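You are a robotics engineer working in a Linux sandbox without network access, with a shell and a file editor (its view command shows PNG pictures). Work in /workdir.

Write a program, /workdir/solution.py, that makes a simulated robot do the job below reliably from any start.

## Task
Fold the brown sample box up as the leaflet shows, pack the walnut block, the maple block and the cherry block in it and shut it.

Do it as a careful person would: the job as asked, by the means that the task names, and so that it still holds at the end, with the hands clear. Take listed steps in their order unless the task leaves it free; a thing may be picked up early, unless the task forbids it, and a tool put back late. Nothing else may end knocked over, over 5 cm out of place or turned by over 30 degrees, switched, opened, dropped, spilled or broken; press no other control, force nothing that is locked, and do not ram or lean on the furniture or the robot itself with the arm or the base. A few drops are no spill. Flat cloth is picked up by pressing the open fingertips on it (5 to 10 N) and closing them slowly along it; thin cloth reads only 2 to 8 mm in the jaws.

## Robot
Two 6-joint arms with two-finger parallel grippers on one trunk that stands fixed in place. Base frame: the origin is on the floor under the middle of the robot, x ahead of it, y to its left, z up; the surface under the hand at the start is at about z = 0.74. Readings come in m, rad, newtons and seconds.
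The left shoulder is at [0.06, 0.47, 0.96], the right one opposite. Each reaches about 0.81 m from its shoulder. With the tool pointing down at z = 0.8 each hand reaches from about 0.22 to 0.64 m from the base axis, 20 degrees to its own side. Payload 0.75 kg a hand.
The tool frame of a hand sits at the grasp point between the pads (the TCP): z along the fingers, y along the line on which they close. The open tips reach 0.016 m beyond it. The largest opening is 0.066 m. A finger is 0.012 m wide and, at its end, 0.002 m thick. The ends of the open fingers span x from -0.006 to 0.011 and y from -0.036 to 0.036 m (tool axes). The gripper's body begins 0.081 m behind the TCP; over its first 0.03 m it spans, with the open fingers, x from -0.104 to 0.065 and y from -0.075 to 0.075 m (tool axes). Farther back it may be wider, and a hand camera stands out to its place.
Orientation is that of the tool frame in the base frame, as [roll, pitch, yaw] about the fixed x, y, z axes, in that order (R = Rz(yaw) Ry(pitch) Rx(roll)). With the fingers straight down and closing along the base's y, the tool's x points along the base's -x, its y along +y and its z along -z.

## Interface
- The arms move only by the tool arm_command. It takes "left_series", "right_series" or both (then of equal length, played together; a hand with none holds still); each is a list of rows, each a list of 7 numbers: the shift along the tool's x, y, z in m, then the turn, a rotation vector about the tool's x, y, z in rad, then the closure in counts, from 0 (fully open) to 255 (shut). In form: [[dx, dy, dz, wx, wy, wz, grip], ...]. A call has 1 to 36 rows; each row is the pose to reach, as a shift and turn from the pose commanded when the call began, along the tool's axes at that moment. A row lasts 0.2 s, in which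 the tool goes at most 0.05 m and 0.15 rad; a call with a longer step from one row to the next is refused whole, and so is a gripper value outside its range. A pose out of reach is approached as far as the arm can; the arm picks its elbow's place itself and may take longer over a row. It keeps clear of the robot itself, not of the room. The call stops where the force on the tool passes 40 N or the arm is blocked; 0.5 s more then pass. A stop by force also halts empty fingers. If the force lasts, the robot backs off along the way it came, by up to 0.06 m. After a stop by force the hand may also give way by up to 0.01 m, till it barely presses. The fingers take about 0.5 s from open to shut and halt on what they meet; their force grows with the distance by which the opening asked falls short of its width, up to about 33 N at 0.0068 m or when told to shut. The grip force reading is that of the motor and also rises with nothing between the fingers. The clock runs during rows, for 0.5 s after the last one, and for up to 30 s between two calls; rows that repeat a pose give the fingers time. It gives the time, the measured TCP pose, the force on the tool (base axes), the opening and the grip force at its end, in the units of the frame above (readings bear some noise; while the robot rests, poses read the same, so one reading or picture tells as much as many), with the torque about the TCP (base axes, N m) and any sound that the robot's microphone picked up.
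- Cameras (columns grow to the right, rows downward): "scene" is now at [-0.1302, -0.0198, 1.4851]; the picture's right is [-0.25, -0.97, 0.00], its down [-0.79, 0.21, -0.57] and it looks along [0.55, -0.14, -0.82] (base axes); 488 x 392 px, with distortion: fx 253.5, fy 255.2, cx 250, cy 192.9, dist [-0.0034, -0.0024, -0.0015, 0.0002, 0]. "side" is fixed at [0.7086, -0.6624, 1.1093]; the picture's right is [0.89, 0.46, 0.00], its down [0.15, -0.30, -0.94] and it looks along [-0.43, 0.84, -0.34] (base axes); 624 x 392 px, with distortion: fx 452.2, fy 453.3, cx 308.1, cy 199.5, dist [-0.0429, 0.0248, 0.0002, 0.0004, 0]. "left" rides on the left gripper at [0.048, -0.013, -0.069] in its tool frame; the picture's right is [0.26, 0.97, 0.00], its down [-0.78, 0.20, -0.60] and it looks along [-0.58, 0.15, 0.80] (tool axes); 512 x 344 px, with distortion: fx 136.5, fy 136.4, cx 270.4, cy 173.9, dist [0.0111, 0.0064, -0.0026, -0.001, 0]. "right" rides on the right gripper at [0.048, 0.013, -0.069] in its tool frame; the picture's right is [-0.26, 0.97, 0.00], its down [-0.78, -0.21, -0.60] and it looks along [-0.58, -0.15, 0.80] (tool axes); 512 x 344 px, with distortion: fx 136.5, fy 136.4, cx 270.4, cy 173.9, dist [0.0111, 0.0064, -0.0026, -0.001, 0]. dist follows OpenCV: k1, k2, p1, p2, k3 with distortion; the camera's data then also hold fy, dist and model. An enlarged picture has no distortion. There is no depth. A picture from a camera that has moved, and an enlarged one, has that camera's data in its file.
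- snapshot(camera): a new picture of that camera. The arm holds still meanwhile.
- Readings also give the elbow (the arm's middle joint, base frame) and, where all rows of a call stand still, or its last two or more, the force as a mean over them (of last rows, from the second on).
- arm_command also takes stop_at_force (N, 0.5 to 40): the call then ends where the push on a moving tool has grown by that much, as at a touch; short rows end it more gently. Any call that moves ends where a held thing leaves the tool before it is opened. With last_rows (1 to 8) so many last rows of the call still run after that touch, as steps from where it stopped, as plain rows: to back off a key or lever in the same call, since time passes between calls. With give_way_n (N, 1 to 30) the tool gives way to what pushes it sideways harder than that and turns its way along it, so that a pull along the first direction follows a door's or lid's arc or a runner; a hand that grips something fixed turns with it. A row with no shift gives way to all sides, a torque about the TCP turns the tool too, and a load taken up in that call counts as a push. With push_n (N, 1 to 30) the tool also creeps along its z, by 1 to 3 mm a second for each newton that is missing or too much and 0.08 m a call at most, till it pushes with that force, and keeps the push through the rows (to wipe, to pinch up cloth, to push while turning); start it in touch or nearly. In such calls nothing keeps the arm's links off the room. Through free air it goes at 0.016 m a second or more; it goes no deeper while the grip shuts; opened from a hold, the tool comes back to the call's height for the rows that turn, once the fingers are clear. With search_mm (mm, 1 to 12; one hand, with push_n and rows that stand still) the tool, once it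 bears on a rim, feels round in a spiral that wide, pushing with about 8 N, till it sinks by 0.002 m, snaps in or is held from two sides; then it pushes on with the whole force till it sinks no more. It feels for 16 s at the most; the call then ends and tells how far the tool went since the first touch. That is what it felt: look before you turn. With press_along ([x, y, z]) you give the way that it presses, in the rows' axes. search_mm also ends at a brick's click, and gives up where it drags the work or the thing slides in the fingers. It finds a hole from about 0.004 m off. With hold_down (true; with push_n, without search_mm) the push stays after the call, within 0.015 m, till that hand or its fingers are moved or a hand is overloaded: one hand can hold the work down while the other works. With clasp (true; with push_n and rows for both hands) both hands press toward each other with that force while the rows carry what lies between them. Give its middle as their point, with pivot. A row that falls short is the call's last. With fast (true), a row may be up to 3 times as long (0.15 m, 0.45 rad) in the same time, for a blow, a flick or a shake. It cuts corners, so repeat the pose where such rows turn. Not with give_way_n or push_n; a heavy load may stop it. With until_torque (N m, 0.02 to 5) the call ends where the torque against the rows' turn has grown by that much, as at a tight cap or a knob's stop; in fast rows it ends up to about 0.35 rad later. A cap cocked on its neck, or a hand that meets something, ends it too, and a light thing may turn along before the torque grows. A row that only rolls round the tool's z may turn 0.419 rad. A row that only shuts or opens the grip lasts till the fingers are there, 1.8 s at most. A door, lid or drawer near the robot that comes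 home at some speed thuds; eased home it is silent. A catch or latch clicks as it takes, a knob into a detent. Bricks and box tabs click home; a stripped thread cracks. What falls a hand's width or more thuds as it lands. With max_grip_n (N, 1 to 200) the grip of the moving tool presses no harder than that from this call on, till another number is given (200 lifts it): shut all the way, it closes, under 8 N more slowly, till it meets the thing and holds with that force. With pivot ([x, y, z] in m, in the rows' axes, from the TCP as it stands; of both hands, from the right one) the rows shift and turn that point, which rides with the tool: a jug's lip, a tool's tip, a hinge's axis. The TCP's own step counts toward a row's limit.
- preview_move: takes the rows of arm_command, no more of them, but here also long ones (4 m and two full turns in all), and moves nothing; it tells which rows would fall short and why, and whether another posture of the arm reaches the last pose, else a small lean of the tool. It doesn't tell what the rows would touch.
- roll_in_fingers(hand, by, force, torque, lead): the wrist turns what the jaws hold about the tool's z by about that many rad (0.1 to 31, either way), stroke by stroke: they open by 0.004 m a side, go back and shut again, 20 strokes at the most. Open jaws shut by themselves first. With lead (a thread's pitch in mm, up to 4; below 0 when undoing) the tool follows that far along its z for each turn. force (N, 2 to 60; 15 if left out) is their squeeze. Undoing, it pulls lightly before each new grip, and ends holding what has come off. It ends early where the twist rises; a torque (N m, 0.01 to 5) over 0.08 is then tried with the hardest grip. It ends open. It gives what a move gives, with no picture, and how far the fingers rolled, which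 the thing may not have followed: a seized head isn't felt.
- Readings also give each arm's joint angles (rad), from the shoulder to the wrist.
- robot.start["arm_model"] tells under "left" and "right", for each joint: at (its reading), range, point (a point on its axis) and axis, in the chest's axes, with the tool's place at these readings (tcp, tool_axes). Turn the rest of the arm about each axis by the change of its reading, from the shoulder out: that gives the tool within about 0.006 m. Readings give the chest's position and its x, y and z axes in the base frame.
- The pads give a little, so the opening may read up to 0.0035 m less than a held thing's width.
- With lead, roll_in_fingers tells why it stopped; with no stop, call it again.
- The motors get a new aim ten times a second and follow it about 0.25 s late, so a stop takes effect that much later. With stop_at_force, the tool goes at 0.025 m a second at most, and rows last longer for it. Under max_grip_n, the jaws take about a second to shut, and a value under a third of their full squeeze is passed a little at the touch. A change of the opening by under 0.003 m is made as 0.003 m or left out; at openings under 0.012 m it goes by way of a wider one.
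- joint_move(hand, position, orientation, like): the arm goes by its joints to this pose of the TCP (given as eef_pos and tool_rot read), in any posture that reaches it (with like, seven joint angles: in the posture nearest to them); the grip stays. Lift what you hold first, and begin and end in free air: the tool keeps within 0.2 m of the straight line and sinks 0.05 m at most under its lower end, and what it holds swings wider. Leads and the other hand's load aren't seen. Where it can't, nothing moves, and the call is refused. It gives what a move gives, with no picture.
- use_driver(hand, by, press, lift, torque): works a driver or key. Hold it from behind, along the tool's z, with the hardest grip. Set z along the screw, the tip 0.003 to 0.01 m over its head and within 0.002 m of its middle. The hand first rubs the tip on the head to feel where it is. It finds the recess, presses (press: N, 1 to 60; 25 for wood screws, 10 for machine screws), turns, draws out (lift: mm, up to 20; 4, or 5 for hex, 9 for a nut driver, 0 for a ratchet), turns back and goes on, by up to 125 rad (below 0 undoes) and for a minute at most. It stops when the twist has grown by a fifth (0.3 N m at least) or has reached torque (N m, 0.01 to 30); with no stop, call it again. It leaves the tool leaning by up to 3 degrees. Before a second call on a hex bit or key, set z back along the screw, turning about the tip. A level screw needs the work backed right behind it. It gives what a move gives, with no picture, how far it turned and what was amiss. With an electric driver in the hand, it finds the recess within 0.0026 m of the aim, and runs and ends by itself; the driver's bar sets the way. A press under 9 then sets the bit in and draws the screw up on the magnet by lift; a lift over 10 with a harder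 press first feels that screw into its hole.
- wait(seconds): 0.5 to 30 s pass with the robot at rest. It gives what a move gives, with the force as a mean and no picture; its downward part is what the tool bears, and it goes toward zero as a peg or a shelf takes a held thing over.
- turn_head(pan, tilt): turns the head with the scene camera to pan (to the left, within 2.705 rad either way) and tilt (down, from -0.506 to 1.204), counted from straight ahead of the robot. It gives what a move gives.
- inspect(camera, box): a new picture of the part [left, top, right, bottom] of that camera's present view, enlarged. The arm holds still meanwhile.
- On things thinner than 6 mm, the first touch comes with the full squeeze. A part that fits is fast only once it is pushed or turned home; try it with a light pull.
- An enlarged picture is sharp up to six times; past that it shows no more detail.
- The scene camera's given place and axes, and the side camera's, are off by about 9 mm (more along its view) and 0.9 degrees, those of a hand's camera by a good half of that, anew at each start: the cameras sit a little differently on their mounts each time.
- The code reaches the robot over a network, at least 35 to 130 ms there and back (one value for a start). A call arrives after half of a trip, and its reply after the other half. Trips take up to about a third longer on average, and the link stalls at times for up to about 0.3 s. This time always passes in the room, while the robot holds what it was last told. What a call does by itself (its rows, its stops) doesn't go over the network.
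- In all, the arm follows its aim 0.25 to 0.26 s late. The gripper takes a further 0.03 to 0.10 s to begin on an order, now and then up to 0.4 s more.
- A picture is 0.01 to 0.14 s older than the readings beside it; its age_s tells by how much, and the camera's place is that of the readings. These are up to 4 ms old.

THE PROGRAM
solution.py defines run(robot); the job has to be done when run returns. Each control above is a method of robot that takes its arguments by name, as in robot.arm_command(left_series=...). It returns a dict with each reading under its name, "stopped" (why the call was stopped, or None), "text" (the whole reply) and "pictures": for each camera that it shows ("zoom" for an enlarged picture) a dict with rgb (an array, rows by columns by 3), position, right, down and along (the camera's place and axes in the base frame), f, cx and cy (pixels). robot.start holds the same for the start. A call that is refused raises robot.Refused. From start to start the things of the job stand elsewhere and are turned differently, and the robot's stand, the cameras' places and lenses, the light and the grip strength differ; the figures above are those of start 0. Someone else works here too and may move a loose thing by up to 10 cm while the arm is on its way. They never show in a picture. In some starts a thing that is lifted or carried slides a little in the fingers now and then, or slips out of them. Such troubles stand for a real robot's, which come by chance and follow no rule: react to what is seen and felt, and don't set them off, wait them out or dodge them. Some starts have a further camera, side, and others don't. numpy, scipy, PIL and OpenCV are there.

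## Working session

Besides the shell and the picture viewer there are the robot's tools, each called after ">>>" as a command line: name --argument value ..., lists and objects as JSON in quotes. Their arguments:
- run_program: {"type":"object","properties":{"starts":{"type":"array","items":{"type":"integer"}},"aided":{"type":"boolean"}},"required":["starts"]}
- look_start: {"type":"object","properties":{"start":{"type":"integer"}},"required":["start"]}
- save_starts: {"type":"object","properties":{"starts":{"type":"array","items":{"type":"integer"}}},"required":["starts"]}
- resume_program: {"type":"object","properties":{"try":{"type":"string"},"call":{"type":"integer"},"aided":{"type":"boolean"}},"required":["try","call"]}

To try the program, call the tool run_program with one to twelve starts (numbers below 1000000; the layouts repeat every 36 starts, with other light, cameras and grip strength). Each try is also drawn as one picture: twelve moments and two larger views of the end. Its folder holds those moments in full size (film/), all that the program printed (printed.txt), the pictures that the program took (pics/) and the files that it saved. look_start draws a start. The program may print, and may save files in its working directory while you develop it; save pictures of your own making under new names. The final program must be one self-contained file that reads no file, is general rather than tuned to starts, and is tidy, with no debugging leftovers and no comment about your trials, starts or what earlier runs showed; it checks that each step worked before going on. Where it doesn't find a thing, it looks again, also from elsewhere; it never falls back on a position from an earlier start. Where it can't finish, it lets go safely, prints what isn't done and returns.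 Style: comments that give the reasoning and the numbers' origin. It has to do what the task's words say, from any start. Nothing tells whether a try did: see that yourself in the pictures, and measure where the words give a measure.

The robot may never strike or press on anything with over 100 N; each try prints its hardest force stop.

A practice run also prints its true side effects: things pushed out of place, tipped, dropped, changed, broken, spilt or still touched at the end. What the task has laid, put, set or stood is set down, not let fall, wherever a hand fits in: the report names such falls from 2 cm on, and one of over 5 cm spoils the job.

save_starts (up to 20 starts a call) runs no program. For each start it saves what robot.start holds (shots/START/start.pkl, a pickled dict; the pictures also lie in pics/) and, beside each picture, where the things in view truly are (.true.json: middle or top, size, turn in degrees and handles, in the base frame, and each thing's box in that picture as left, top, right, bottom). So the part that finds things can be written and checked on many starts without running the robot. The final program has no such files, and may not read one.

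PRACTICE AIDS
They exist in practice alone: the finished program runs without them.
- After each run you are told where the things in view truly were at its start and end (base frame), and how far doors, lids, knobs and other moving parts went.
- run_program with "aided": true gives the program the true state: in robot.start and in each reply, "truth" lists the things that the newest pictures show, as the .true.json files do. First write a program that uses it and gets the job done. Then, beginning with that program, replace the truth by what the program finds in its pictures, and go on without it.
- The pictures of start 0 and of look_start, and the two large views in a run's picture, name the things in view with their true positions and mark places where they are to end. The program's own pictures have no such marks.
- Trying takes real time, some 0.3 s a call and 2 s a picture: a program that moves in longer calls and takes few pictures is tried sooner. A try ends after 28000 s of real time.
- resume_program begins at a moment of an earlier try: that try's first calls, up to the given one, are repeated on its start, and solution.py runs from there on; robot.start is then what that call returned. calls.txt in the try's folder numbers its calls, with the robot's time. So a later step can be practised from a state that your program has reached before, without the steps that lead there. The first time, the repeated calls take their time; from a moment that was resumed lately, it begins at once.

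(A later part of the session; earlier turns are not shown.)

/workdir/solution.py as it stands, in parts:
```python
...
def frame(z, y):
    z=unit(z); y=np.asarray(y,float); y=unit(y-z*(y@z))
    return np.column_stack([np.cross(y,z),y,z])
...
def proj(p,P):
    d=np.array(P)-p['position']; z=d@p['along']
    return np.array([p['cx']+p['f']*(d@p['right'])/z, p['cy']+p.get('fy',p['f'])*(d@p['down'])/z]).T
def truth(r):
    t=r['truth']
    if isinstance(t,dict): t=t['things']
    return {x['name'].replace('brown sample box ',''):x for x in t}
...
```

View /workdir/m.png

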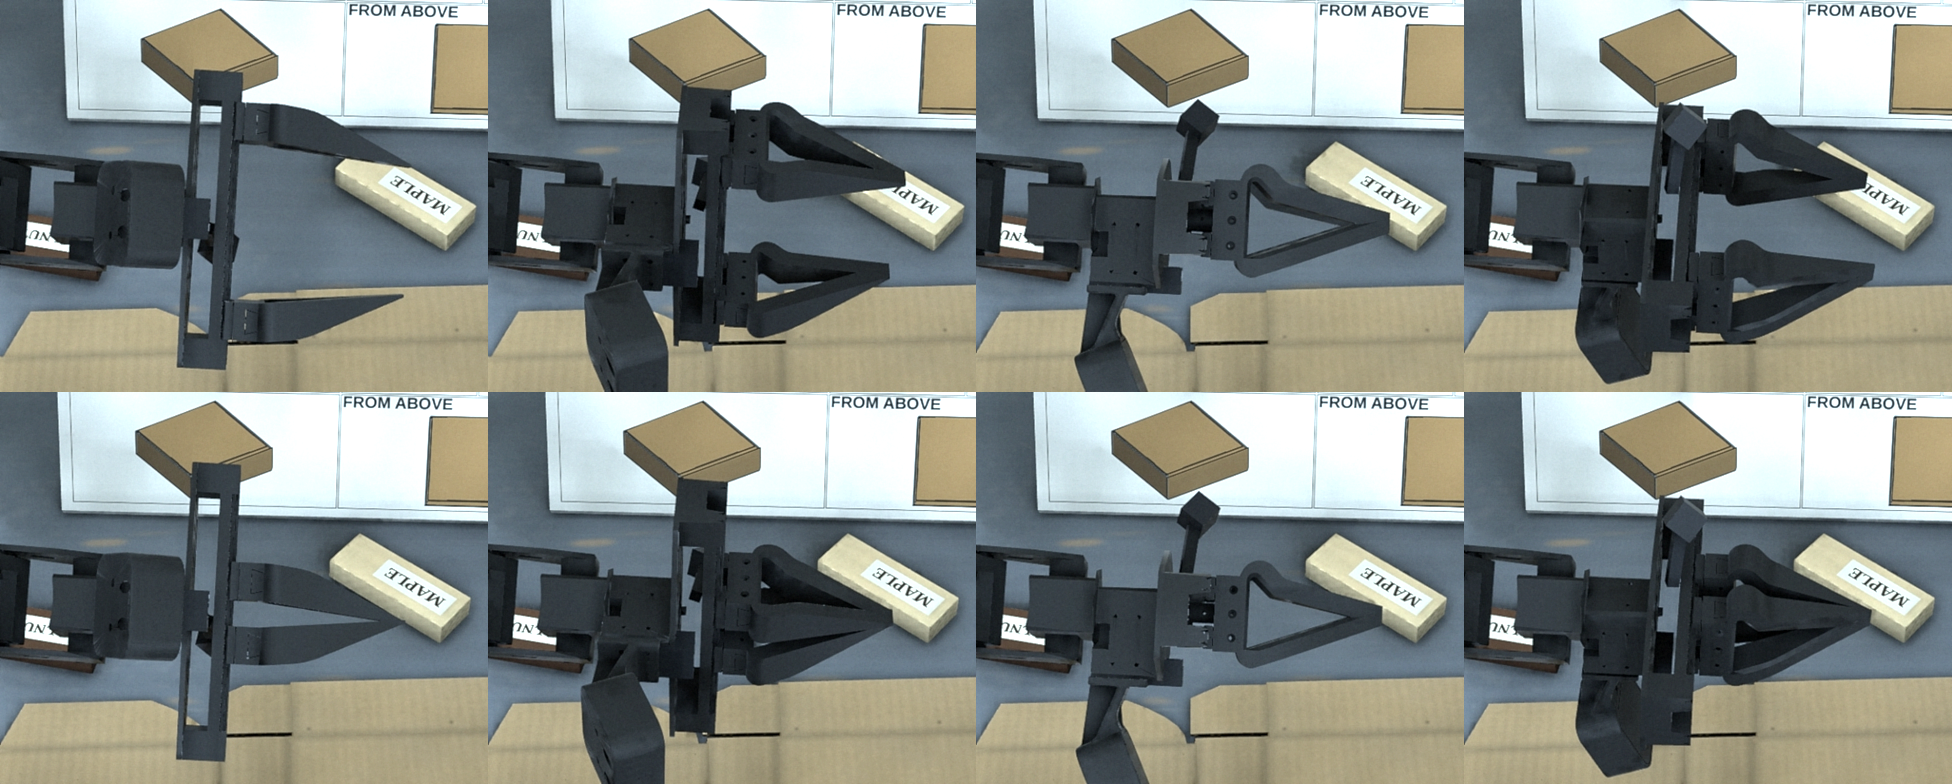

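```bash
mkdir -p /workdir/src && cd /workdir && cat > src/a_core.py <<'EOF'
import itertools

import cv2
import numpy as np
from scipy.optimize import least_squares
from scipy.spatial import ConvexHull, cKDTree
from scipy.spatial.transform import Rotation

MM = 1e-3
TABLE = 0.74


class Trouble(Exception):
    """A step has failed and cannot be put right."""


# ---------------------------------------------------------------- geometry

def unit(v):
    v = np.asarray(v, float)
    return v / (np.linalg.norm(v, axis=-1, keepdims=True) + 1e-12)


def rot(vector):
    return cv2.Rodrigues(np.asarray(vector, float))[0]


def rotvec(R):
    return Rotation.from_matrix(R).as_rotvec()


def rot_y(a):
    c, s = np.cos(a), np.sin(a)
    return np.array([[c, 0, s], [0, 1, 0], [-s, 0, c]])


def rot_z(a):
    c, s = np.cos(a), np.sin(a)
    return np.array([[c, -s, 0], [s, c, 0], [0, 0, 1]])


def pose(p=(0, 0, 0), R=np.eye(3)):
    T = np.eye(4)
    T[:3, :3], T[:3, 3] = R, p
    return T


def inverse(T):
    return pose(-T[:3, :3].T @ T[:3, 3], T[:3, :3].T)


def twist(x):
    return pose(x[:3], rot(x[3:]))


def untwist(T):
    return np.r_[T[:3, 3], rotvec(T[:3, :3])]


def apply(T, points):
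    return np.asarray(points) @ T[:3, :3].T + T[:3, 3]


def moved(T, shift):
    return pose(T[:3, 3] + shift, T[:3, :3])


def blend(A, B, s):
    return pose(A[:3, 3] * (1 - s) + B[:3, 3] * s, A[:3, :3] @ rot(s * rotvec(A[:3, :3].T @ B[:3, :3])))


def apart(A, B):
    """Distance and angle between two poses."""
    return np.linalg.norm(A[:3, 3] - B[:3, 3]), np.linalg.norm(rotvec(A[:3, :3].T @ B[:3, :3]))


def wrap(a, period=2 * np.pi):
    return (a + period / 2) % period - period / 2


def heading(degrees):
    return np.array([np.cos(np.radians(degrees)), np.sin(np.radians(degrees)), 0])


def lean(toward, by, jaws):
    """Tool axes of a hand that points down, is turned by `jaws` from its start
    orientation and then leans its body `by` toward a heading (all in degrees)."""
    return rot(np.radians(by) * heading(toward + 90)) @ rot_z(np.radians(jaws)) @ rot_y(np.pi)


# ---------------------------------------------------------------- the arms

# Link lengths and joint ranges are those of robot.start["arm_model"].
UPPER_ARM, FOREARM, WRIST_TO_TCP = np.array([0.0596, 0, 0.3]), 0.3, 0.1998
JOINT_LOW = np.array([-3.054, -1.815, 0.035, -3.054, -1.833, -3.054])
JOINT_HIGH = np.array([3.054, 1.222, 3.107, 3.054, 2.199, 3.054])
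# All plans place the middle of the fingertips, which lies here in the tool frame.
TIP = pose([0.0025, 0, 0.016])
OPEN = 0.066
# N m per rad of the joints' servos, from their sag under the arm's weight.
STIFFNESS = np.array([43, 265, 227, 78, 37, 10.4])


class Arm:
    """One arm: its kinematics, its calibration and a model of its soft joints."""

    def __init__(self, name):
        self.name = name
        self.sign = -1 if name == "left" else 1
        self.shoulder = np.array([0.06, -0.47 * self.sign, 0.96])
        self.offsets, self.shift, self.mount = np.zeros(6), np.zeros(3), np.eye(4)
        self.q = self.aim = self.goal = None
        self.width = self.opening = OPEN
        # A joint comes to rest short of its aim by sag + friction * (way it moved).
        # Both grow with the load: columns are 1 and the weight's torque.
        self.sag = np.array([[0, 0], [6, 2.8], [6, 0], [0, 6], [0, 10], [0, 0]]) * 1e-3
        self.friction = np.array([[2.5, 0], [12.5, 1], [9, 0], [5, 0], [5, 0], [3, 0]]) * 1e-3
        self.rests = []

    def chain(self, q):
        """TCP pose, Jacobian and (shoulder, elbow, wrist) of the ideal arm."""
        s = self.sign
        R0 = rot_z(s * q[0])
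        R1 = R0 @ rot_y(q[1])
        R2 = R1 @ rot_y(q[2])
        R4 = R2 @ rot_z(s * q[3]) @ rot_y(q[4])
        R5 = R4 @ rot_z(s * q[5])
        elbow = self.shoulder + R1 @ UPPER_ARM
        wrist = elbow + R2[:, 2] * FOREARM
        tcp = wrist + R5[:, 2] * WRIST_TO_TCP
        axes = np.array([s * R0[:, 2], R1[:, 1], R2[:, 1], s * R2[:, 2], R4[:, 1], s * R5[:, 2]])
        points = np.array([self.shoulder, self.shoulder, elbow, wrist, wrist, wrist])
        return pose(tcp, R5), np.vstack([np.cross(axes, tcp - points).T, axes.T]), points[1:4]

    def tip(self, q=None):
        """Where the fingertips truly are at these joint readings."""
        return moved(self.chain((self.q if q is None else q) + self.offsets)[0], self.shift) @ TIP

    def joints_for(self, tip, near=None):
        """The joint readings that put the fingertips there, or None if there are none."""
        T = moved(tip, -self.shift) @ inverse(TIP)
        wrist = T[:3, 3] - WRIST_TO_TCP * T[:3, 2] - self.shoulder
        out, upper = np.hypot(*wrist[:2]), np.linalg.norm(UPPER_ARM)
        cosine = (wrist @ wrist - upper ** 2 - FOREARM ** 2) / (2 * upper * FOREARM)
        if abs(cosine) > 1:
            return None
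        swing, bend, crank = np.arctan2(wrist[1], wrist[0]), np.arccos(cosine), np.arctan2(*UPPER_ARM[::2])
        rise = np.arctan2(out, wrist[2]) - np.arctan2(FOREARM * np.sin(bend), upper + FOREARM * cosine)
        M = (rot_z(swing) @ rot_y(rise + bend)).T @ T[:3, :3]
        s = self.sign
        options = [np.array([s * swing, rise - crank, bend + crank, s * np.arctan2(f * M[1, 2], f * M[0, 2]),
                             f * np.arccos(np.clip(M[2, 2], -1, 1)), s * np.arctan2(f * M[2, 1], -f * M[2, 0])])
                   - self.offsets for f in (1, -1)]
        q = options[0] if near is None else min(options, key=lambda o: np.abs(o - near).sum())
        return q if (q > JOINT_LOW + 0.03).all() and (q < JOINT_HIGH - 0.03).all() else None

    def load(self, q):
        """Rows of (1, torque of the arm's weight) for each joint; the masses are estimates."""
        T, J, (shoulder, elbow, wrist) = self.chain(q)
        masses = np.array([0.8, 0.73, 0.11, 0.6])
        centres = np.array([shoulder + 0.7 * (elbow - shoulder), elbow + 0.63 * (wrist - elbow),
                            wrist + 0.04 * T[:3, 2], wrist + 0.11 * T[:3, 2] - 0.015 * T[:3, 0]])
        torque = np.zeros(6)
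        for j, (point, first) in enumerate([(shoulder, 0), (elbow, 1), (wrist, 2), (wrist, 2), (wrist, 3)], 1):
            torque[j] = J[3:, j] @ np.cross(masses[first:] @ (centres[first:] - point), [0, 0, -9.81])
        return np.column_stack([np.ones(6), torque])

    def play(self, q):
        """Sag and half the width of the friction's dead band at this posture."""
        load = self.load(q)
        return (self.sag * load).sum(1), (self.friction * np.abs(load)).sum(1)

    def learn(self, way):
        """Take in where the joints came to rest after a free move, and refit sag and friction."""
        sag, friction = self.play(self.q)
        self.rests.append((self.q - self.aim, way, self.load(self.q)))
        errors, ways, loads = (np.array(x) for x in zip(*self.rests[-40:]))
        for j in range(6):
            rows = np.abs(ways[:, j]) > 0.99
            load, w = loads[rows, j], ways[rows, j]
            left = errors[rows, j] - load @ self.sag[j] + w * (np.abs(load) @ self.friction[j])
            A = np.column_stack([np.ones(len(w)), -w])
            change = np.linalg.solve(A.T @ A + 1.5 * np.eye(2), A.T @ left)
            self.sag[j, 0] += change[0]
            self.friction[j, 0] = max(self.friction[j, 0] + change[1], 1e-3)

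    def read(self, reply):
        q = np.delete(reply[self.name + "_joint angles"], 2)
        T, J, _ = self.chain(q)
        # The position is read ten times as finely as the angles, so it refines them.
        self.q = q + np.linalg.pinv(J[:3]) @ (reply[self.name + "_eef_pos"] - T[:3, 3])
        self.width = reply[self.name + "_gripper_width"]
        self.force = np.array(reply[self.name + "_ft_force"])

    def aims(self, postures, pushes):
        """The aims that take the joints through these postures, pushing with these forces."""
        sag, friction = self.play(self.q)
        way = np.clip((self.aim - self.q + sag) / friction, -1, 1)
        last, aims = self.q, []
        for q, push in zip(postures, pushes):
            # A joint counts as having turned round after 3 mrad; less would only chatter.
            way = np.clip(way + (q - last) / 0.0015, -1, 1)
            sag, friction = self.play(q)
            torque = self.chain(q)[1][:3].T @ push
            aims.append(np.clip(q - sag + friction * way + torque / STIFFNESS, JOINT_LOW + 0.004, JOINT_HIGH - 0.004))
            last = q
        return aims, way


class Point:
    """A waypoint: fingertip pose, jaw opening, push in N, and the step per 0.2 s row on the way to it."""

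    def __init__(self, tip, opening=None, push=(0, 0, 0), step=0.02, dwell=0, by_joints=False):
        self.tip, self.opening, self.push = tip, opening, np.array(push, float)
        self.step, self.dwell, self.by_joints = step, dwell, by_joints


class Body:
    """The robot's two arms, moved along waypoints in true coordinates."""

    def __init__(self, robot):
        self.robot = robot
        self.left, self.right = self.arms = Arm("left"), Arm("right")
        self.heard = ""
        self.read(robot.start)
        for arm in self.arms:
            arm.aim = arm.q.copy()
            arm.push = np.zeros(3)

    def read(self, reply):
        self.reply = reply
        for arm in self.arms:
            arm.read(reply)

    @staticmethod
    def rows(arm, points):
        """Posture, opening and push for each row of a path that begins where the arm is."""
        q, opening, push, rows = arm.q, arm.opening, arm.push, []
        for point in points:
            start, q_start = arm.tip(q), q
            distance, angle = apart(start, point.tip)
            # Turning about the tips swings the wrist, 0.2 m up, so it counts as a way too.
            count = max(distance / point.step, angle / min(0.11, point.step / 0.1), 1)
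            if point.by_joints:
                q_end = arm.joints_for(point.tip)
                if q_end is None:
                    raise Trouble(f"the {arm.name} hand cannot reach {point.tip[:3, 3].round(3)}")
                count = max(count, np.abs(q_end - q).max() / 0.13)
            count = int(np.ceil(count))
            new_opening = opening if point.opening is None else point.opening
            for s in np.arange(1, count + 1) / count:
                new = q_start + s * (q_end - q_start) if point.by_joints else arm.joints_for(blend(start, point.tip, s), q)
                if new is None or np.abs(new - q).max() > 1:
                    raise Trouble(f"the {arm.name} hand cannot go straight to {point.tip[:3, 3].round(3)}")
                q = new
                rows.append((q, opening + s * (new_opening - opening), push + s * (point.push - push)))
            opening, push = new_opening, point.push
            rows += rows[-1:] * point.dwell
        return rows

    def move(self, paths, learn=False, **options):
        """Play the paths ({arm: waypoints}) together; returns why they were stopped, or None."""
        plans, ways = {}, {}
        for arm, points in paths.items():
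            postures, openings, pushes = zip(*self.rows(arm, points))
            aims, ways[arm] = arm.aims(postures, pushes)
            plan, last = [], arm.aim
            for aim, opening in zip(aims, openings):
                # Crossing the dead band may make a row longer than is allowed: split it.
                distance, angle = apart(arm.chain(last)[0], arm.chain(aim)[0])
                parts = int(max(distance / 0.047, angle / 0.14)) + 1
                plan += [(last + (aim - last) * (k + 1) / parts, opening) for k in range(parts)]
                last = aim
            plans[arm], arm.push, arm.goal = plan, pushes[-1], points[-1].tip
        length = max(map(len, plans.values()))
        for first in range(0, length, 36):
            series = {}
            for arm, plan in plans.items():
                part = (plan + plan[-1:] * length)[first:min(first + 36, length)]
                back = inverse(arm.chain(arm.aim)[0])
                series[arm.name + "_series"] = [
                    untwist(back @ arm.chain(aim)[0]).tolist() + [int(round(255 * (1 - opening / OPEN)))]
                    for aim, opening in part]
                arm.aim, arm.opening = part[-1]
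            self.read(self.robot.arm_command(**series, **options))
            self.heard += self.reply["text"]
            short = "out of reach" in self.reply["text"]
            if self.reply["stopped"] or short:
                for arm in plans:
                    self.take_up(arm)
                return self.reply["stopped"] or "out of reach"
        if learn:
            for arm in plans:
                arm.learn(ways[arm])
        return None

    def take_up(self, arm):
        """After a stop the robot aims at the pose it measured."""
        arm.aim, arm.push = arm.q.copy(), np.zeros(3)

    def fix_aim(self, arm, tip):
        """Go by joint_move, the one absolute command, after which the arm's aim is known exactly."""
        q = arm.joints_for(tip)
        T = arm.chain(q)[0]
        self.read(self.robot.joint_move(hand=arm.name, position=T[:3, 3].tolist(), like=np.insert(q, 2, 0).tolist(),
                                        orientation=Rotation.from_matrix(T[:3, :3]).as_euler("xyz").tolist()))
        arm.aim, arm.push = q, np.zeros(3)
EOF
cat > src/b_vision0.py <<'EOF'


# ---------------------------------------------------------------- pictures

CARD = 3 * MM
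OUTLINE = [(0, -176.1), (27.5, -176.1), (29.5, -179), (60.5, -179), (62.5, -176.1), (76, -176.1), (78.6, -127.1),
           (82.5, -127.1), None,
           (84.2, -127.1), (84.2, -136.7), (114.8, -136.7), (124.7, -116.9), (124.7, -78.6), (126.6, -78.6),
           (126.6, 78.6), (124.7, 78.6), (124.7, 110.3), (114.8, 130.6), (84.2, 130.6), None,
           (77.8, 133.3), (84.2, 134.4), (92.3, 139.8), (102.2, 151.5), (114.4, 172.4), (114.4, 258.4),
           (77.8, 272.4), (77.8, 279.6), (72.7, 280), (61.2, 316), (0, 316), None,
           (26.9, -77), (26.9, -72.4), (63.3, -72.4), (63.3, -77), (26.9, -77)]


def outline_samples():
    points, normals = [], []
    for a, b in zip(OUTLINE[:-1], OUTLINE[1:]):
        if a is None or b is None or np.hypot(*np.subtract(b, a)) < 6:
            continue
        length, t = np.hypot(*np.subtract(b, a)), unit(np.subtract(b, a))
        count = max(1, int((length - 3) / 4))
        for s, side in itertools.product((np.arange(count) + 0.5) / count, (1, -1)):
            p = a + t * (1.5 + s * (length - 3))
            points.append([side * p[0] * MM, p[1] * MM, CARD / 2])
            normals.append([side * t[1], -t[0], 0])
    return np.array(points), np.array(normals)


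RIM, RIM_OUT = outline_samples()


def finger_corners(side, width):
    """Corners of a finger's hull in the tip frame."""
    return np.array([[x * half * MM, side * (width / 2 + y * MM), -back * MM]
                     for back, half, inner, outer in ((0, 6, 0, 2), (16, 11.5, 0, 8), (56, 25, 4, 23), (73, 30, 6, 25), (97, 17, 6, 25))
                     for x in (-1, 1) for y in (inner, outer)])


def sample(image, uv):
    grid = np.asarray(uv, np.float32).reshape(len(uv), -1, 2)
    values = cv2.remap(image, grid[..., 0], grid[..., 1], cv2.INTER_LINEAR, borderMode=cv2.BORDER_REPLICATE)
    return values.reshape(uv.shape[:-1] + image.shape[2:])


class View:
    """A picture and the camera that took it."""

    def __init__(self, picture):
        self.rgb = picture["rgb"].astype(np.float32)
        self.height, self.width = self.rgb.shape[:2]
        self.f = np.array([picture["f"], picture.get("fy", picture["f"])])
        self.centre = np.array([picture["cx"], picture["cy"]])
        self.dist = picture.get("dist")
        u, _, v = np.linalg.svd(np.column_stack([picture["right"], picture["down"], picture["along"]]))
        self.told = self.pose = pose(picture["position"], u @ v)
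        self.free = np.ones(self.rgb.shape[:2], np.float32)
        self.warm = cv2.GaussianBlur(self.rgb[..., 0] - self.rgb[..., 2], (0, 0), 0.7)

    def lens(self, points):
        """Pixels of points given in the camera's frame."""
        xy = points[..., :2] / np.maximum(points[..., 2:], 1e-3)
        if self.dist is not None:
            k1, k2, p1, p2, k3 = self.dist
            x, y = np.moveaxis(np.clip(xy, -4, 4), -1, 0)
            r2 = x * x + y * y
            k = 1 + r2 * (k1 + r2 * (k2 + r2 * k3))
            xy = np.stack([x * k + 2 * p1 * x * y + p2 * (r2 + 2 * x * x), y * k + p1 * (r2 + 2 * y * y) + 2 * p2 * x * y], -1)
        return self.centre + self.f * xy

    def pixels(self, points):
        return self.lens(apply(inverse(self.pose), points))

    def inside(self, uv, margin=3):
        return ((uv > margin) & (uv < [self.width - 1 - margin, self.height - 1 - margin])).all(-1)

    def hide(self, corners, margin):
        """Mark the pixels behind a convex thing as of no use."""
        local = apply(inverse(self.pose), corners)
        i, j = np.triu_indices(len(local), 1)
        dense = np.concatenate([local[i] + s * (local[j] - local[i]) for s in np.linspace(0, 1, 7)])
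        dense = dense[dense[:, 2] > 0.004]
        if len(dense) > 2:
            hull = cv2.convexHull(np.clip(self.lens(dense), -3000, 3000).astype(np.int32))
            cv2.fillConvexPoly(self.free, hull, 0)
            cv2.polylines(self.free, [hull], True, 0, 2 * margin + 1)


def fit_blank(view, X, reaches=(16, 10, 6, 4, 3, 2, 2)):
    """Refine the flat blank's pose X in a camera's frame from the steps from card to table.
    Returns the pose, its information matrix, and the number and share of the rim's points that fit."""
    along = np.cross(RIM_OUT, [0, 0, 1.0])
    for reach in reaches:
        uv = view.lens(apply(X, RIM))
        t = unit(view.lens(apply(X, RIM + 1e-4 * along)) - uv)
        n = np.column_stack([t[:, 1], -t[:, 0]])
        n *= np.sign(((view.lens(apply(X, RIM + 1e-4 * RIM_OUT)) - uv) * n).sum(1))[:, None]
        steps = np.arange(-reach - 1, reach + 1.01, 0.5)
        line = uv[:, None] + n[:, None] * steps[:, None]
        warm = sample(view.warm, line)
        drop = (warm[:, :-2] - warm[:, 2:]) * (sample(view.free, line)[:, 1:-1] > 0.99)
        i, k = np.arange(len(uv)), np.clip(drop.argmax(1), 1, drop.shape[1] - 2)
        a, b, c = drop[i, k - 1], drop[i, k], drop[i, k + 1]
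        edge = uv + n * (steps[k + 1] + 0.25 * np.clip((a - c) / np.minimum(a - 2 * b + c, -1e-6), -2, 2))[:, None]
        seen = (apply(X, RIM)[:, 2] > 0.02) & view.inside(uv) & (sample(view.free, uv[:, None])[:, 0] > 0.99)
        used = seen & (b > 3)
        if used.sum() < 20:
            return X, np.zeros((6, 6)), 0, 0
        for _ in range(4):
            local = apply(X, RIM)
            miss = ((edge - view.lens(local)) * n).sum(1)
            slope = np.column_stack([((view.lens(local + d) - view.lens(local)) * n).sum(1) / 1e-5 for d in 1e-5 * np.eye(3)])
            J = np.hstack([slope, np.cross(local, slope)])
            weight = used / (1 + (miss / max(0.4, reach / 4)) ** 2)
            information = J.T @ (J * weight[:, None])
            damping = np.diag([1e4] * 3 + [1e2] * 3) * (reach / 4) ** 2 * (10 if reach > 5 else 1)
            X = twist(np.linalg.solve(information + damping, J.T @ (weight * miss))) @ X
    good = (used & (np.abs(miss) < 1)).sum()
    return X, information, good, good / seen.sum()


def search_blank(view, X):
    """As fit_blank, from a guess that may be some degrees off: first try turns of the camera."""
    best = []
    for a, b in itertools.product(np.radians(np.arange(-10, 10.1, 1.25)), repeat=2):
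        Y = pose(R=rot([a, b, 0])) @ X
        local = apply(Y, RIM)
        uv = view.lens(local)
        n = unit(view.lens(apply(Y, RIM + 1e-4 * RIM_OUT)) - uv)
        pair = np.stack([uv - 4 * n, uv + 4 * n], 1)
        seen = (local[:, 2] > 0.02) & view.inside(uv) & (sample(view.free, pair).min(1) > 0.99)
        best.append((np.clip(-np.diff(sample(view.warm, pair))[:, 0], -20, 20) @ seen, a, b))
    fits = [fit_blank(view, pose(R=rot([a, b, 0])) @ X) for _, a, b in sorted(best)[-3:] + [(0, 0, 0)]]
    return max(fits, key=lambda fit: fit[2] * fit[3])


def on_table(x, y, yaw, height=CARD / 2):
    return pose([x, y, TABLE + height], rot_z(yaw))


def calibrate(arms, shots, blank):
    """Fit joint offsets, base shift and camera mount of both arms, and the blank's place,
    to shots of (arm, joints, camera in the tip frame as told, blank in the camera, information)."""
    spread = np.r_[np.tile(np.r_[[0.012, 0.012, 0.015, 0.04, 0.04, 0.04], [0.006] * 3, [0.005] * 3, [0.008] * 3], 2), 0.03, 0.03, 0.1]
    floor = np.diag([0.0004 ** 2] * 3 + [0.0015 ** 2] * 3)
    roots = [np.linalg.cholesky(np.linalg.inv(0.4 * np.linalg.inv(s[4] + np.eye(6)) + floor)).T for s in shots]

    def take(x):
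        x = x * spread
        for arm, part in zip(arms, (x[:15], x[15:30])):
            arm.offsets, arm.shift, arm.mount = part[:6], part[6:9], twist(part[9:])
        return on_table(*(blank + x[30:]))

    def misses(x):
        B = take(x)
        return np.concatenate([x] + [root @ untwist(X @ inverse(B) @ arm.tip(q) @ camera @ arm.mount)
                                     for root, (arm, q, camera, X, _) in zip(roots, shots)])

    fit = least_squares(misses, np.zeros(33), method="lm")
    return take(fit.x), np.sqrt((fit.fun[33:].reshape(-1, 6) ** 2).mean(1))
EOF
cat > src/z_dev.py <<'EOF'


# ---------------------------------------------------------------- dev harness
import pickle, time, os, traceback
np.set_printoptions(precision=3, suppress=True, linewidth=170)
SHORT={'right side':'sF','left side':'sN','right front ear':'feF','left front ear':'feN','right back ear':'beF','left back ear':'beN','front wall':'fw','wall top':'top','inner wall':'in','back wall':'bw','lid':'lid','right lid wing':'wF','left lid wing':'wN','lid flap':'flap'}
class Rec:
    def __init__(s,robot):
        s._r=robot; s.start=robot.start; s.Refused=robot.Refused; s.log=[]; s.truth={}; s.n=0; s.tag=''; s.t0=time.time()
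        s._tr(robot.start)
    def _tr(s,r):
        t=r.get('truth')
        if t is None: return
        if isinstance(t,dict): t=t['things']
        s.fresh=set()
        for x in t:
            k=x['name'].replace('brown sample box ',''); k=SHORT.get(k,k); s.truth[k]=x; s.fresh.add(k)
    def __getattr__(s,k):
        if k.startswith('_'): raise AttributeError(k)
        def f(**a):
            r=getattr(s._r,k)(**a); s.n+=1; s._tr(r)
            s.log.append(dict(call=k,args=a,r=r,tag=s.tag,n=s.n))
            ex=[l for l in r['text'].split('\n') if l and k in('arm_command','wait','joint_move') and not l.startswith(('left_','right_','time','chest','head','left joints','right joints','stops so far'))]
            if ex: print('  !',s.n,s.tag,[x[:200] for x in ex])
            return r
        return f
    def box(s):
        b=s.truth['brown sample box']
        # the pivots give the yaw more finely than the rounded figure
        return on_table(b['centre'][0],b['centre'][1],np.radians(b['yaw']))
    def state(s):
        b=s.truth['brown sample box']
        return '%s yaw %g tilt %g '%(b['centre'],b['yaw'],b.get('tilt',0))+' '.join('%s%s=%.0f'%(k,'' if k in s.fresh else '?',s.truth[k]['now']) for k in SHORT.values() if k in s.truth and abs(s.truth[k]['now'])>0.6)
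    def save(s,**kw):
        pickle.dump(dict(start=s.start,log=s.log,**kw),open('log.pkl','wb'))
        print('real s',round(time.time()-s.t0),'calls',s.n)
EOF
cat > dev/cal_exp.py <<'EOF'

def park(arm): return pose([0.32,-0.40*arm.sign,1.0],lean(0,0,0))
CALPOSES=[(0.33,0.10,0.86,120,25,-40),(0.36,0.0,0.84,115,40,45),(0.34,0.04,0.83,120,35,-130),(0.40,0.12,0.84,60,30,-70),(0.30,0.18,0.86,0,0,-70),(0.38,0.10,0.84,160,35,0),(0.33,0.14,0.84,90,50,-90),(0.32,0.22,0.88,90,15,60)]
def hand_view(body,arm):
    v=View(body.robot.snapshot(camera=arm.name)['pictures'][arm.name])
    v.cam=inverse(arm.chain(arm.q)[0]@TIP)@v.told
    v.pose=arm.tip()@v.cam@arm.mount
    for s in (1,-1): v.hide(apply(arm.tip(),finger_corners(s,arm.width)),9)
    return v
def do_cal(body,B0,verbose=True):
    shots=[];blank=np.array([B0[0,3],B0[1,3],np.arctan2(B0[1,0],B0[0,0])]);B=B0
    for arm in body.arms: body.fix_aim(arm,park(arm))
    for arm in body.arms:
        m=-arm.sign
        for k,(x,y,z,az,tilt,jaws) in enumerate(CALPOSES):
            T=pose([x,m*y,z],lean(m*az,tilt,m*jaws))
            body.move({arm:[Point(T,step=0.035,by_joints=(k==0))]},learn=True)
            e=(arm.tip()-T)[:3,3]*1000
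            v=hand_view(body,arm)
            X,info,n,share=search_blank(v,inverse(v.pose)@B)
            pe=(B@inverse(X)@inverse(v.cam@arm.mount)-arm.tip())[:3,3]*1000
            if verbose: print(arm.name,k,'track',e.round(1),'fit',n,round(share,2),'pred err',pe.round(1))
            if n>40 and share>0.7:
                shots.append((arm,arm.q.copy(),v.cam,X,info))
                B,chi=calibrate(body.arms,shots,blank)
        body.move({arm:[Point(park(arm),step=0.04,by_joints=True)]},learn=True)
    print('chi',chi.round(1));print('B',B[:3,3],np.degrees(np.arctan2(B[1,0],B[0,0])),'true',B0[:3,3])
    for arm in body.arms: print(arm.name,'off',(arm.offsets*1000).round(),'shift',(arm.shift*1000).round(1),'mount',(untwist(arm.mount)*1000).round(1),'sag',(arm.sag[:,0]*1000).round(1),'fr',(arm.friction[:,0]*1000).round(1))
    return B,shots
EOF
cat src/a_core.py src/b_vision0.py src/z_dev.py dev/cal_exp.py > dev/lib1.py
python3 - <<'EOF'
import sys; sys.path.insert(0,'/workdir/dev')
from lib1 import *
a=Arm('left');a.q=a.joints_for(park(a));a.push=np.zeros(3)
P=[Point(pose([x,y,z],lean(az,t,j)),step=0.035,by_joints=(k==0)) for k,(x,y,z,az,t,j) in enumerate(CALPOSES)]
for p in P: print(a.joints_for(p.tip))
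print(len(Body.rows(a,P)))
EOF
cp dev/lib1.py solution.py; cat >> solution.py <<'EOF'
def run(robot):
    robot=Rec(robot); body=Body(robot)
    try:
        B,shots=do_cal(body,robot.box())
    except Exception: traceback.print_exc()
    robot.save(cal=[{k:v for k,v in a.__dict__.items()} for a in body.arms],shots=[(s[0].name,)+s[1:] for s in shots],B=B)
EOF
```

```text
[0.912 0.243 1.973 0.12  0.496 0.121]
[0.954 0.48  1.794 0.582 0.212 1.209]
[ 0.983  0.4    1.926  0.18   0.208 -1.45 ]
[ 0.58   0.575  1.525  0.598  1.091 -0.938]
[ 0.882  0.231  1.913  0.     0.998 -0.34 ]
[ 1.01   0.368  1.934 -0.853  0.486  1.708]
[ 0.552  0.307  2.234  1.521  0.712 -2.312]
[0.634 0.055 2.112 0.284 0.838 1.505]Traceback (most recent call last):
  File "<stdin>", line 6, in <module>
  File "/workdir/dev/lib1.py", line 254, in rows
    raise Trouble(f"the {arm.name} hand cannot go straight to {point.tip[:3, 3].round(3)}")
lib1.Trouble: the left hand cannot go straight to [0.33 0.14 0.84]
```

```bash
cd /workdir && python3 - <<'EOF'
s=open('dev/cal_exp.py').read()
import re
s=re.sub(r'CALPOSES=.*',"CALPOSES=[(0.32,0.22,0.88,90,10,60),(0.38,0.10,0.85,170,30,0),(0.36,0.0,0.85,115,30,30),(0.33,0.10,0.86,120,15,-40),(0.30,0.18,0.86,-30,15,-70),(0.40,0.12,0.85,60,30,-70),(0.34,0.02,0.84,120,25,-130),(0.33,0.16,0.86,70,45,-90)]",s)
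s=s.replace("by_joints=(k==0)","by_joints=True")
open('dev/cal_exp.py','w').write(s)
EOF
cat src/a_core.py src/b_vision0.py src/z_dev.py dev/cal_exp.py > dev/lib1.py
python3 - <<'EOF'
import sys; sys.path.insert(0,'/workdir/dev')
from lib1 import *
a=Arm('left');a.q=a.joints_for(park(a));a.push=np.zeros(3)
P=[Point(pose([x,y,z],lean(az,t,j)),step=0.035,by_joints=True) for k,(x,y,z,az,t,j) in enumerate(CALPOSES)]+[Point(park(a),by_joints=True)]
for p in P: print(a.joints_for(p.tip))
R=Body.rows(a,P);print(len(R),min(a.tip(r[0])[2,3] for r in R))
EOF
cp dev/lib1.py solution.py; cat >> solution.py <<'EOF'
def run(robot):
    robot=Rec(robot); body=Body(robot)
    try:
        B,shots=do_cal(body,robot.box())
    except Exception: traceback.print_exc()
    robot.save(cal=[{k:v for k,v in a.__dict__.items()} for a in body.arms],shots=[(s[0].name,)+s[1:] for s in shots],B=B)
EOF
```

```text
[0.678 0.079 2.063 0.174 0.897 1.623]
[ 1.02   0.392  1.808 -0.637  0.68   1.47 ]
[0.966 0.5   1.626 0.174 0.505 1.359]
[0.924 0.315 1.809 0.046 0.758 0.197]
[ 0.836  0.392  1.689  0.082  1.311 -0.417]
[ 0.58   0.559  1.517  0.591  1.111 -0.922]
[ 1.013  0.469  1.683  0.028  0.554 -1.276]
[ 0.481  0.321  2.033  1.015  0.97  -1.774]
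[ 0.261 -0.276  2.011 -0.     1.406  0.261]
93 0.8240836386411783
```

>>> run_program --starts '[7,1]' --aided true

```text
start 7: the program ran to its end; ended at 60 s after 36 calls; force stops 0; side effects: none; picture: runs/007_start7/film.png
truly, at the start (base frame, m): brown sample box middle [0.33, 0.088, 0.741], turned 9.0 degrees; walnut block middle [0.491, 0.333, 0.749], turned -2.0 degrees; brown sample box inside top [0.329, 0.09, 0.743], turned 9.0 degrees; maple block middle [0.527, 0.207, 0.749], turned -79.0 degrees; cherry block middle [0.539, 0.007, 0.749], turned -150.0 degrees; brown sample box left front ear middle [0.244, -0.034, 0.741], turned to -0.0 degrees (shut 90.0, open 0.0); brown sample box front wall middle [0.346, -0.015, 0.741], turned to -0.0 degrees (shut 90.0, open 0.0); brown sample box wall top middle [0.35, -0.04, 0.741], turned to -0.0 degrees (shut 90.0, open 0.0); brown sample box inner wall middle [0.355, -0.065, 0.741], turned to 0.0 degrees (shut 90.0, open 0.0); brown sample box left side middle [0.227, 0.072, 0.741], turned to 0.0 degrees (shut 90.0, open 0.0); brown sample box right front ear middle [0.449, -0.001, 0.741], turned to -0.0 degrees (shut 90.0, open 0.0); brown sample box right lid wing middle [0.39, 0.307, 0.741], turned to 0.0 degrees (shut 90.0, open 0.0); brown sample box lid middle [0.297, 0.289, 0.741], turned to 0.0 degrees (shut 90.0, open 0.0); brown sample box right side middle [0.433, 0.105, 0.741], turned to 0.0 degrees (shut 90.0, open 0.0); brown sample box lid flap middle [0.282, 0.382, 0.741], turned to 0.0 degrees (shut 90.0, open 0.0); brown sample box left back ear middle [0.211, 0.174, 0.741], turned to 0.0 degrees (shut 90.0, open 0.0)
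truly, at the end (base frame, m): brown sample box middle [0.33, 0.088, 0.741], turned 9.0 degrees; walnut block middle [0.491, 0.333, 0.749], turned -2.0 degrees; brown sample box inside top [0.329, 0.09, 0.743], turned 9.0 degrees; maple block middle [0.527, 0.207, 0.749], turned -79.0 degrees; cherry block middle [0.539, 0.007, 0.749], turned -150.0 degrees; brown sample box lid flap middle [0.282, 0.382, 0.741], turned to 0.0 degrees (shut 90.0, open 0.0); brown sample box lid middle [0.297, 0.289, 0.741], turned to 0.0 degrees (shut 90.0, open 0.0); brown sample box right lid wing middle [0.39, 0.307, 0.741], turned to 0.0 degrees (shut 90.0, open 0.0); brown sample box left lid wing middle [0.204, 0.277, 0.741], turned to 0.0 degrees (shut 90.0, open 0.0); brown sample box back wall middle [0.313, 0.191, 0.741], turned to -0.0 degrees (shut 90.0, open 0.0); brown sample box right back ear middle [0.416, 0.207, 0.741], turned to 0.0 degrees (shut 90.0, open 0.0); brown sample box left back ear middle [0.211, 0.174, 0.741], turned to 0.0 degrees (shut 90.0, open 0.0); brown sample box right side middle [0.433, 0.105, 0.741], turned to 0.0 degrees (shut 90.0, open 0.0); brown sample box inner wall middle [0.355, -0.065, 0.741], turned to 0.0 degrees (shut 90.0, open 0.0); brown sample box left side middle [0.227, 0.072, 0.741], turned to 0.0 degrees (shut 90.0, open 0.0)
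truly, parts that move: brown sample box left front ear turns from 90 (shut) to 0 (open) degrees: -0 at the start, -0 to -0 on the way, -0 at the end; brown sample box front wall turns from 90 (shut) to 0 (open) degrees: -0 at the start, -0 to -0 on the way, -0 at the end; brown sample box wall top turns from 90 (shut) to 0 (open) degrees: -0 at the start, -0 to -0 on the way, -0 at the end; brown sample box inner wall turns from 90 (shut) to 0 (open) degrees: 0 at the start, 0 to 0 on the way, 0 at the end; brown sample box left side turns from 90 (shut) to 0 (open) degrees: 0 at the start, 0 to 0 on the way, 0 at the end; brown sample box right front ear turns from 90 (shut) to 0 (open) degrees: -0 at the start, -0 to -0 on the way, -0 at the end; brown sample box right lid wing turns from 90 (shut) to 0 (open) degrees: 0 at the start, 0 to 0 on the way, 0 at the end; brown sample box lid turns from 90 (shut) to 0 (open) degrees: 0 at the start, 0 to 0 on the way, 0 at the end
left 0 track [ 0.1 -0.  -3.1] fit 144 1.0 pred err [ 6.5 -1.2  2.7]
left 1 track [0.7 0.  1.5] fit 142 1.0 pred err [-1.5 -1.1  1. ]
left 2 track [ 0.2 -0.6  2.1] fit 120 1.0 pred err [ 1.2  0.6 -1.1]
left 3 track [ 1.1 -0.6  0.6] fit 149 1.0 pred err [ 0.1 -0.2  0.3]
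left 4 track [ 1.4 -2.8  2.4] fit 172 0.93 pred err [-0.2  0.3 -0.7]
left 5 track [-1.   0.3  1.8] fit 124 0.89 pred err [-0.8 -1.5 -0.1]
left 6 track [-0.5  1.   1.1] fit 88 1.0 pred err [-0.9  0.1 -0. ]
left 7 track [ 1.4 -1.1  1.1] fit 142 0.87 pred err [-1.6 -2.4  0.5]
right 0 track [-0.2 -3.8 -0.3] fit 34 1.0 pred err [-2.4 -5.7  3.3]
right 1 track [-2.   4.5  2. ] fit 108 1.0 pred err [-8.3 -5.2  0.6]
right 2 track [-0.4  0.5  1.9] fit 157 1.0 pred err [-0.9  0.2 -3.9]
right 3 track [ 1.4 -0.4  3.1] fit 190 0.98 pred err [0.1 2.7 1.5]
right 4 track [ 1.1  0.1 -0.4] fit 230 0.96 pred err [ 0.3  0.2 -0.6]
right 5 track [ 1.4 -0.7 -0.1] fit 224 0.92 pred err [-0.9 -0.  -1.2]
right 6 track [-1.6 -0.6 -1.8] fit 191 0.99 pred err [1.8 0.5 0.7]
right 7 track [ 0.7  1.2 -1.3] fit 255 0.92 pred err [-0.4 -0.   0.2]
chi [0.8 0.5 0.5 0.7 0.5 0.6 0.5 1.1 0.7 0.9 0.7 0.6 0.9 0.9 0.5]
B [0.334 0.088 0.741] 9.352600612251832 true [0.33  0.088 0.741]
left off [-11.   4.  -6.  26.  -1. -48.] shift [1.5 0.3 0.1] mount [-4.   1.7 -0.3 -6.2  6.1  7.7] sag [-0.3  5.   5.6 -0.6 -3.6 -2.1] fr [ 3.5 10.5  7.8  6.1  3.8  5.6]
right off [ -5.  -6.   1.  32. -43.  69.] shift [-1.7 -0.3 -1.1] mount [-8.2  4.9  3.9 -2.5  5.6  9. ] sag [-1.3  2.4  5.7 -1.1  0.4 -4.6] fr [ 4.8 11.6  7.7  7.1  7.9  9.4]
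real s 51 calls 36

start 1: the program ran to its end; ended at 60 s after 36 calls; force stops 0; side effects: none; picture: runs/007_start1/film.png
truly, at the start (base frame, m): brown sample box middle [0.334, -0.082, 0.741], turned 2.0 degrees; walnut block middle [0.494, 0.182, 0.749], turned 78.0 degrees; brown sample box inside top [0.334, -0.081, 0.743], turned 2.0 degrees; maple block middle [0.54, -0.078, 0.749], turned 50.0 degrees; cherry block middle [0.526, -0.229, 0.749], turned 152.0 degrees; brown sample box back wall middle [0.33, 0.022, 0.741], turned to -0.0 degrees (shut 90.0, open 0.0); brown sample box lid middle [0.327, 0.121, 0.741], turned to 0.0 degrees (shut 90.0, open 0.0); brown sample box right back ear middle [0.434, 0.025, 0.741], turned to 0.0 degrees (shut 90.0, open 0.0); brown sample box right lid wing middle [0.421, 0.127, 0.741], turned to 0.0 degrees (shut 90.0, open 0.0); brown sample box left lid wing middle [0.233, 0.121, 0.741], turned to 0.0 degrees (shut 90.0, open 0.0); brown sample box left back ear middle [0.226, 0.018, 0.741], turned to 0.0 degrees (shut 90.0, open 0.0); brown sample box lid flap middle [0.324, 0.215, 0.741], turned to 0.0 degrees (shut 90.0, open 0.0); brown sample box right side middle [0.438, -0.079, 0.741], turned to 0.0 degrees (shut 90.0, open 0.0); brown sample box left side middle [0.23, -0.086, 0.741], turned to 0.0 degrees (shut 90.0, open 0.0); brown sample box front wall middle [0.337, -0.187, 0.741], turned to -0.0 degrees (shut 90.0, open 0.0); brown sample box wall top middle [0.338, -0.212, 0.741], turned to -0.0 degrees (shut 90.0, open 0.0)
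truly, at the end (base frame, m): brown sample box middle [0.334, -0.082, 0.741], turned 2.0 degrees; walnut block middle [0.494, 0.182, 0.749], turned 78.0 degrees; brown sample box inside top [0.334, -0.081, 0.743], turned 2.0 degrees; maple block middle [0.54, -0.078, 0.749], turned 50.0 degrees; cherry block middle [0.526, -0.229, 0.749], turned 152.0 degrees; brown sample box inner wall middle [0.339, -0.238, 0.741], turned to 0.0 degrees (shut 90.0, open 0.0); brown sample box lid flap middle [0.324, 0.215, 0.741], turned to 0.0 degrees (shut 90.0, open 0.0); brown sample box wall top middle [0.338, -0.212, 0.741], turned to -0.0 degrees (shut 90.0, open 0.0); brown sample box front wall middle [0.337, -0.187, 0.741], turned to -0.0 degrees (shut 90.0, open 0.0); brown sample box left front ear middle [0.233, -0.192, 0.741], turned to -0.0 degrees (shut 90.0, open 0.0); brown sample box right front ear middle [0.441, -0.186, 0.741], turned to -0.0 degrees (shut 90.0, open 0.0); brown sample box lid middle [0.327, 0.121, 0.741], turned to 0.0 degrees (shut 90.0, open 0.0); brown sample box left lid wing middle [0.233, 0.121, 0.741], turned to 0.0 degrees (shut 90.0, open 0.0); brown sample box right lid wing middle [0.421, 0.127, 0.741], turned to 0.0 degrees (shut 90.0, open 0.0); brown sample box left side middle [0.23, -0.086, 0.741], turned to 0.0 degrees (shut 90.0, open 0.0); brown sample box right side middle [0.438, -0.079, 0.741], turned to 0.0 degrees (shut 90.0, open 0.0)
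truly, parts that move: brown sample box back wall turns from 90 (shut) to 0 (open) degrees: -0 at the start, -0 to -0 on the way, -0 at the end; brown sample box lid turns from 90 (shut) to 0 (open) degrees: 0 at the start, 0 to 0 on the way, 0 at the end; brown sample box right back ear turns from 90 (shut) to 0 (open) degrees: 0 at the start, 0 to 0 on the way, 0 at the end; brown sample box right lid wing turns from 90 (shut) to 0 (open) degrees: 0 at the start, 0 to 0 on the way, 0 at the end; brown sample box left lid wing turns from 90 (shut) to 0 (open) degrees: 0 at the start, 0 to 0 on the way, 0 at the end; brown sample box left back ear turns from 90 (shut) to 0 (open) degrees: 0 at the start, 0 to 0 on the way, 0 at the end; brown sample box lid flap turns from 90 (shut) to 0 (open) degrees: 0 at the start, 0 to 0 on the way, 0 at the end; brown sample box right side turns from 90 (shut) to 0 (open) degrees: 0 at the start, 0 to 0 on the way, 0 at the end
left 0 track [-0.1  0.1  0.7] fit 109 1.0 pred err [ 5.5 -9.7  5.6]
left 1 track [0.  0.6 1.8] fit 138 1.0 pred err [-15.3  -4.7  -3.7]
left 2 track [ 1.5 -1.6  0.5] fit 118 1.0 pred err [-0.   0.3  0.5]
left 3 track [1.1 0.6 0.7] fit 169 1.0 pred err [-3.4 -2.1 -0. ]
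left 4 track [ 0.7 -1.9  0. ] fit 180 0.94 pred err [-0.3 -0.7  0.3]
left 5 track [-0.9 -0.7  0.3] fit 175 0.91 pred err [-0.4 -0.8  1. ]
left 6 track [-1.8  1.7 -0.5] fit 136 0.87 pred err [-0.6  1.2  0.1]
left 7 track [-0.5 -1.3  0.2] fit 178 0.84 pred err [-0.  -0.9  0.6]
right 0 track [-1.5  0.1  1. ] fit 136 1.0 pred err [10.4 13.1  1. ]
right 1 track [0.8 1.  1.8] fit 155 1.0 pred err [-2.2 -4.2 -4. ]
right 2 track [ 0.2  0.4 -0.5] fit 114 1.0 pred err [-0.6 -0.8 -0.6]
right 3 track [ 0.9 -0.2  1.3] fit 191 1.0 pred err [-0.9  0.5 -0.1]
right 4 track [-0.6  0.6  0.1] fit 194 1.0 pred err [ 0.7  0.8 -0.1]
right 5 track [-0.2 -2.  -0.4] fit 185 1.0 pred err [-0.9  0.9  0.8]
right 6 track [ 2.8 -0.4 -0.6] fit 118 1.0 pred err [-0.3 -0.8  0.1]
right 7 track [0.2 0.  1.2] fit 207 0.95 pred err [0.3 0.3 0.5]
chi [0.8 1.  0.6 0.9 0.8 0.3 0.8 0.9 0.5 0.6 0.6 0.6 0.6 0.7 0.8 0.7]
B [ 0.342 -0.082  0.741] 2.013001869221109 true [ 0.334 -0.082  0.741]
left off [  9.   8.  -6. -35. -34.  35.] shift [-1.1 -1.5  0.5] mount [-8.4  0.4 -4.8 -0.9  1.1  0.5] sag [ 0.3  2.8  6.6 -1.4 -1.2 -1.1] fr [ 3.3 12.8  9.3  5.1  3.7  4.8]
right off [  5.   4.  -8. -20. -27.  -6.] shift [ 0.7  1.5 -2.6] mount [-2.  -4.  -4.4 -5.2 -0.4 -0.2] sag [ 0.2  3.6  3.3  0.3  2.5 -0.9] fr [ 3.  13.4  9.4  8.2  5.9  4.1]
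real s 51 calls 36
```

```bash
cd /workdir; cat runs/*start7/printed.txt | head -12
```

```text
left 0 track [ 0.1 -0.  -3.1] fit 144 1.0 pred err [ 6.5 -1.2  2.7]
left 1 track [0.7 0.  1.5] fit 142 1.0 pred err [-1.5 -1.1  1. ]
left 2 track [ 0.2 -0.6  2.1] fit 120 1.0 pred err [ 1.2  0.6 -1.1]
left 3 track [ 1.1 -0.6  0.6] fit 149 1.0 pred err [ 0.1 -0.2  0.3]
left 4 track [ 1.4 -2.8  2.4] fit 172 0.93 pred err [-0.2  0.3 -0.7]
left 5 track [-1.   0.3  1.8] fit 124 0.89 pred err [-0.8 -1.5 -0.1]
left 6 track [-0.5  1.   1.1] fit 88 1.0 pred err [-0.9  0.1 -0. ]
left 7 track [ 1.4 -1.1  1.1] fit 142 0.87 pred err [-1.6 -2.4  0.5]
right 0 track [-0.2 -3.8 -0.3] fit 34 1.0 pred err [-2.4 -5.7  3.3]
right 1 track [-2.   4.5  2. ] fit 108 1.0 pred err [-8.3 -5.2  0.6]
right 2 track [-0.4  0.5  1.9] fit 157 1.0 pred err [-0.9  0.2 -3.9]
right 3 track [ 1.4 -0.4  3.1] fit 190 0.98 pred err [0.1 2.7 1.5]
```

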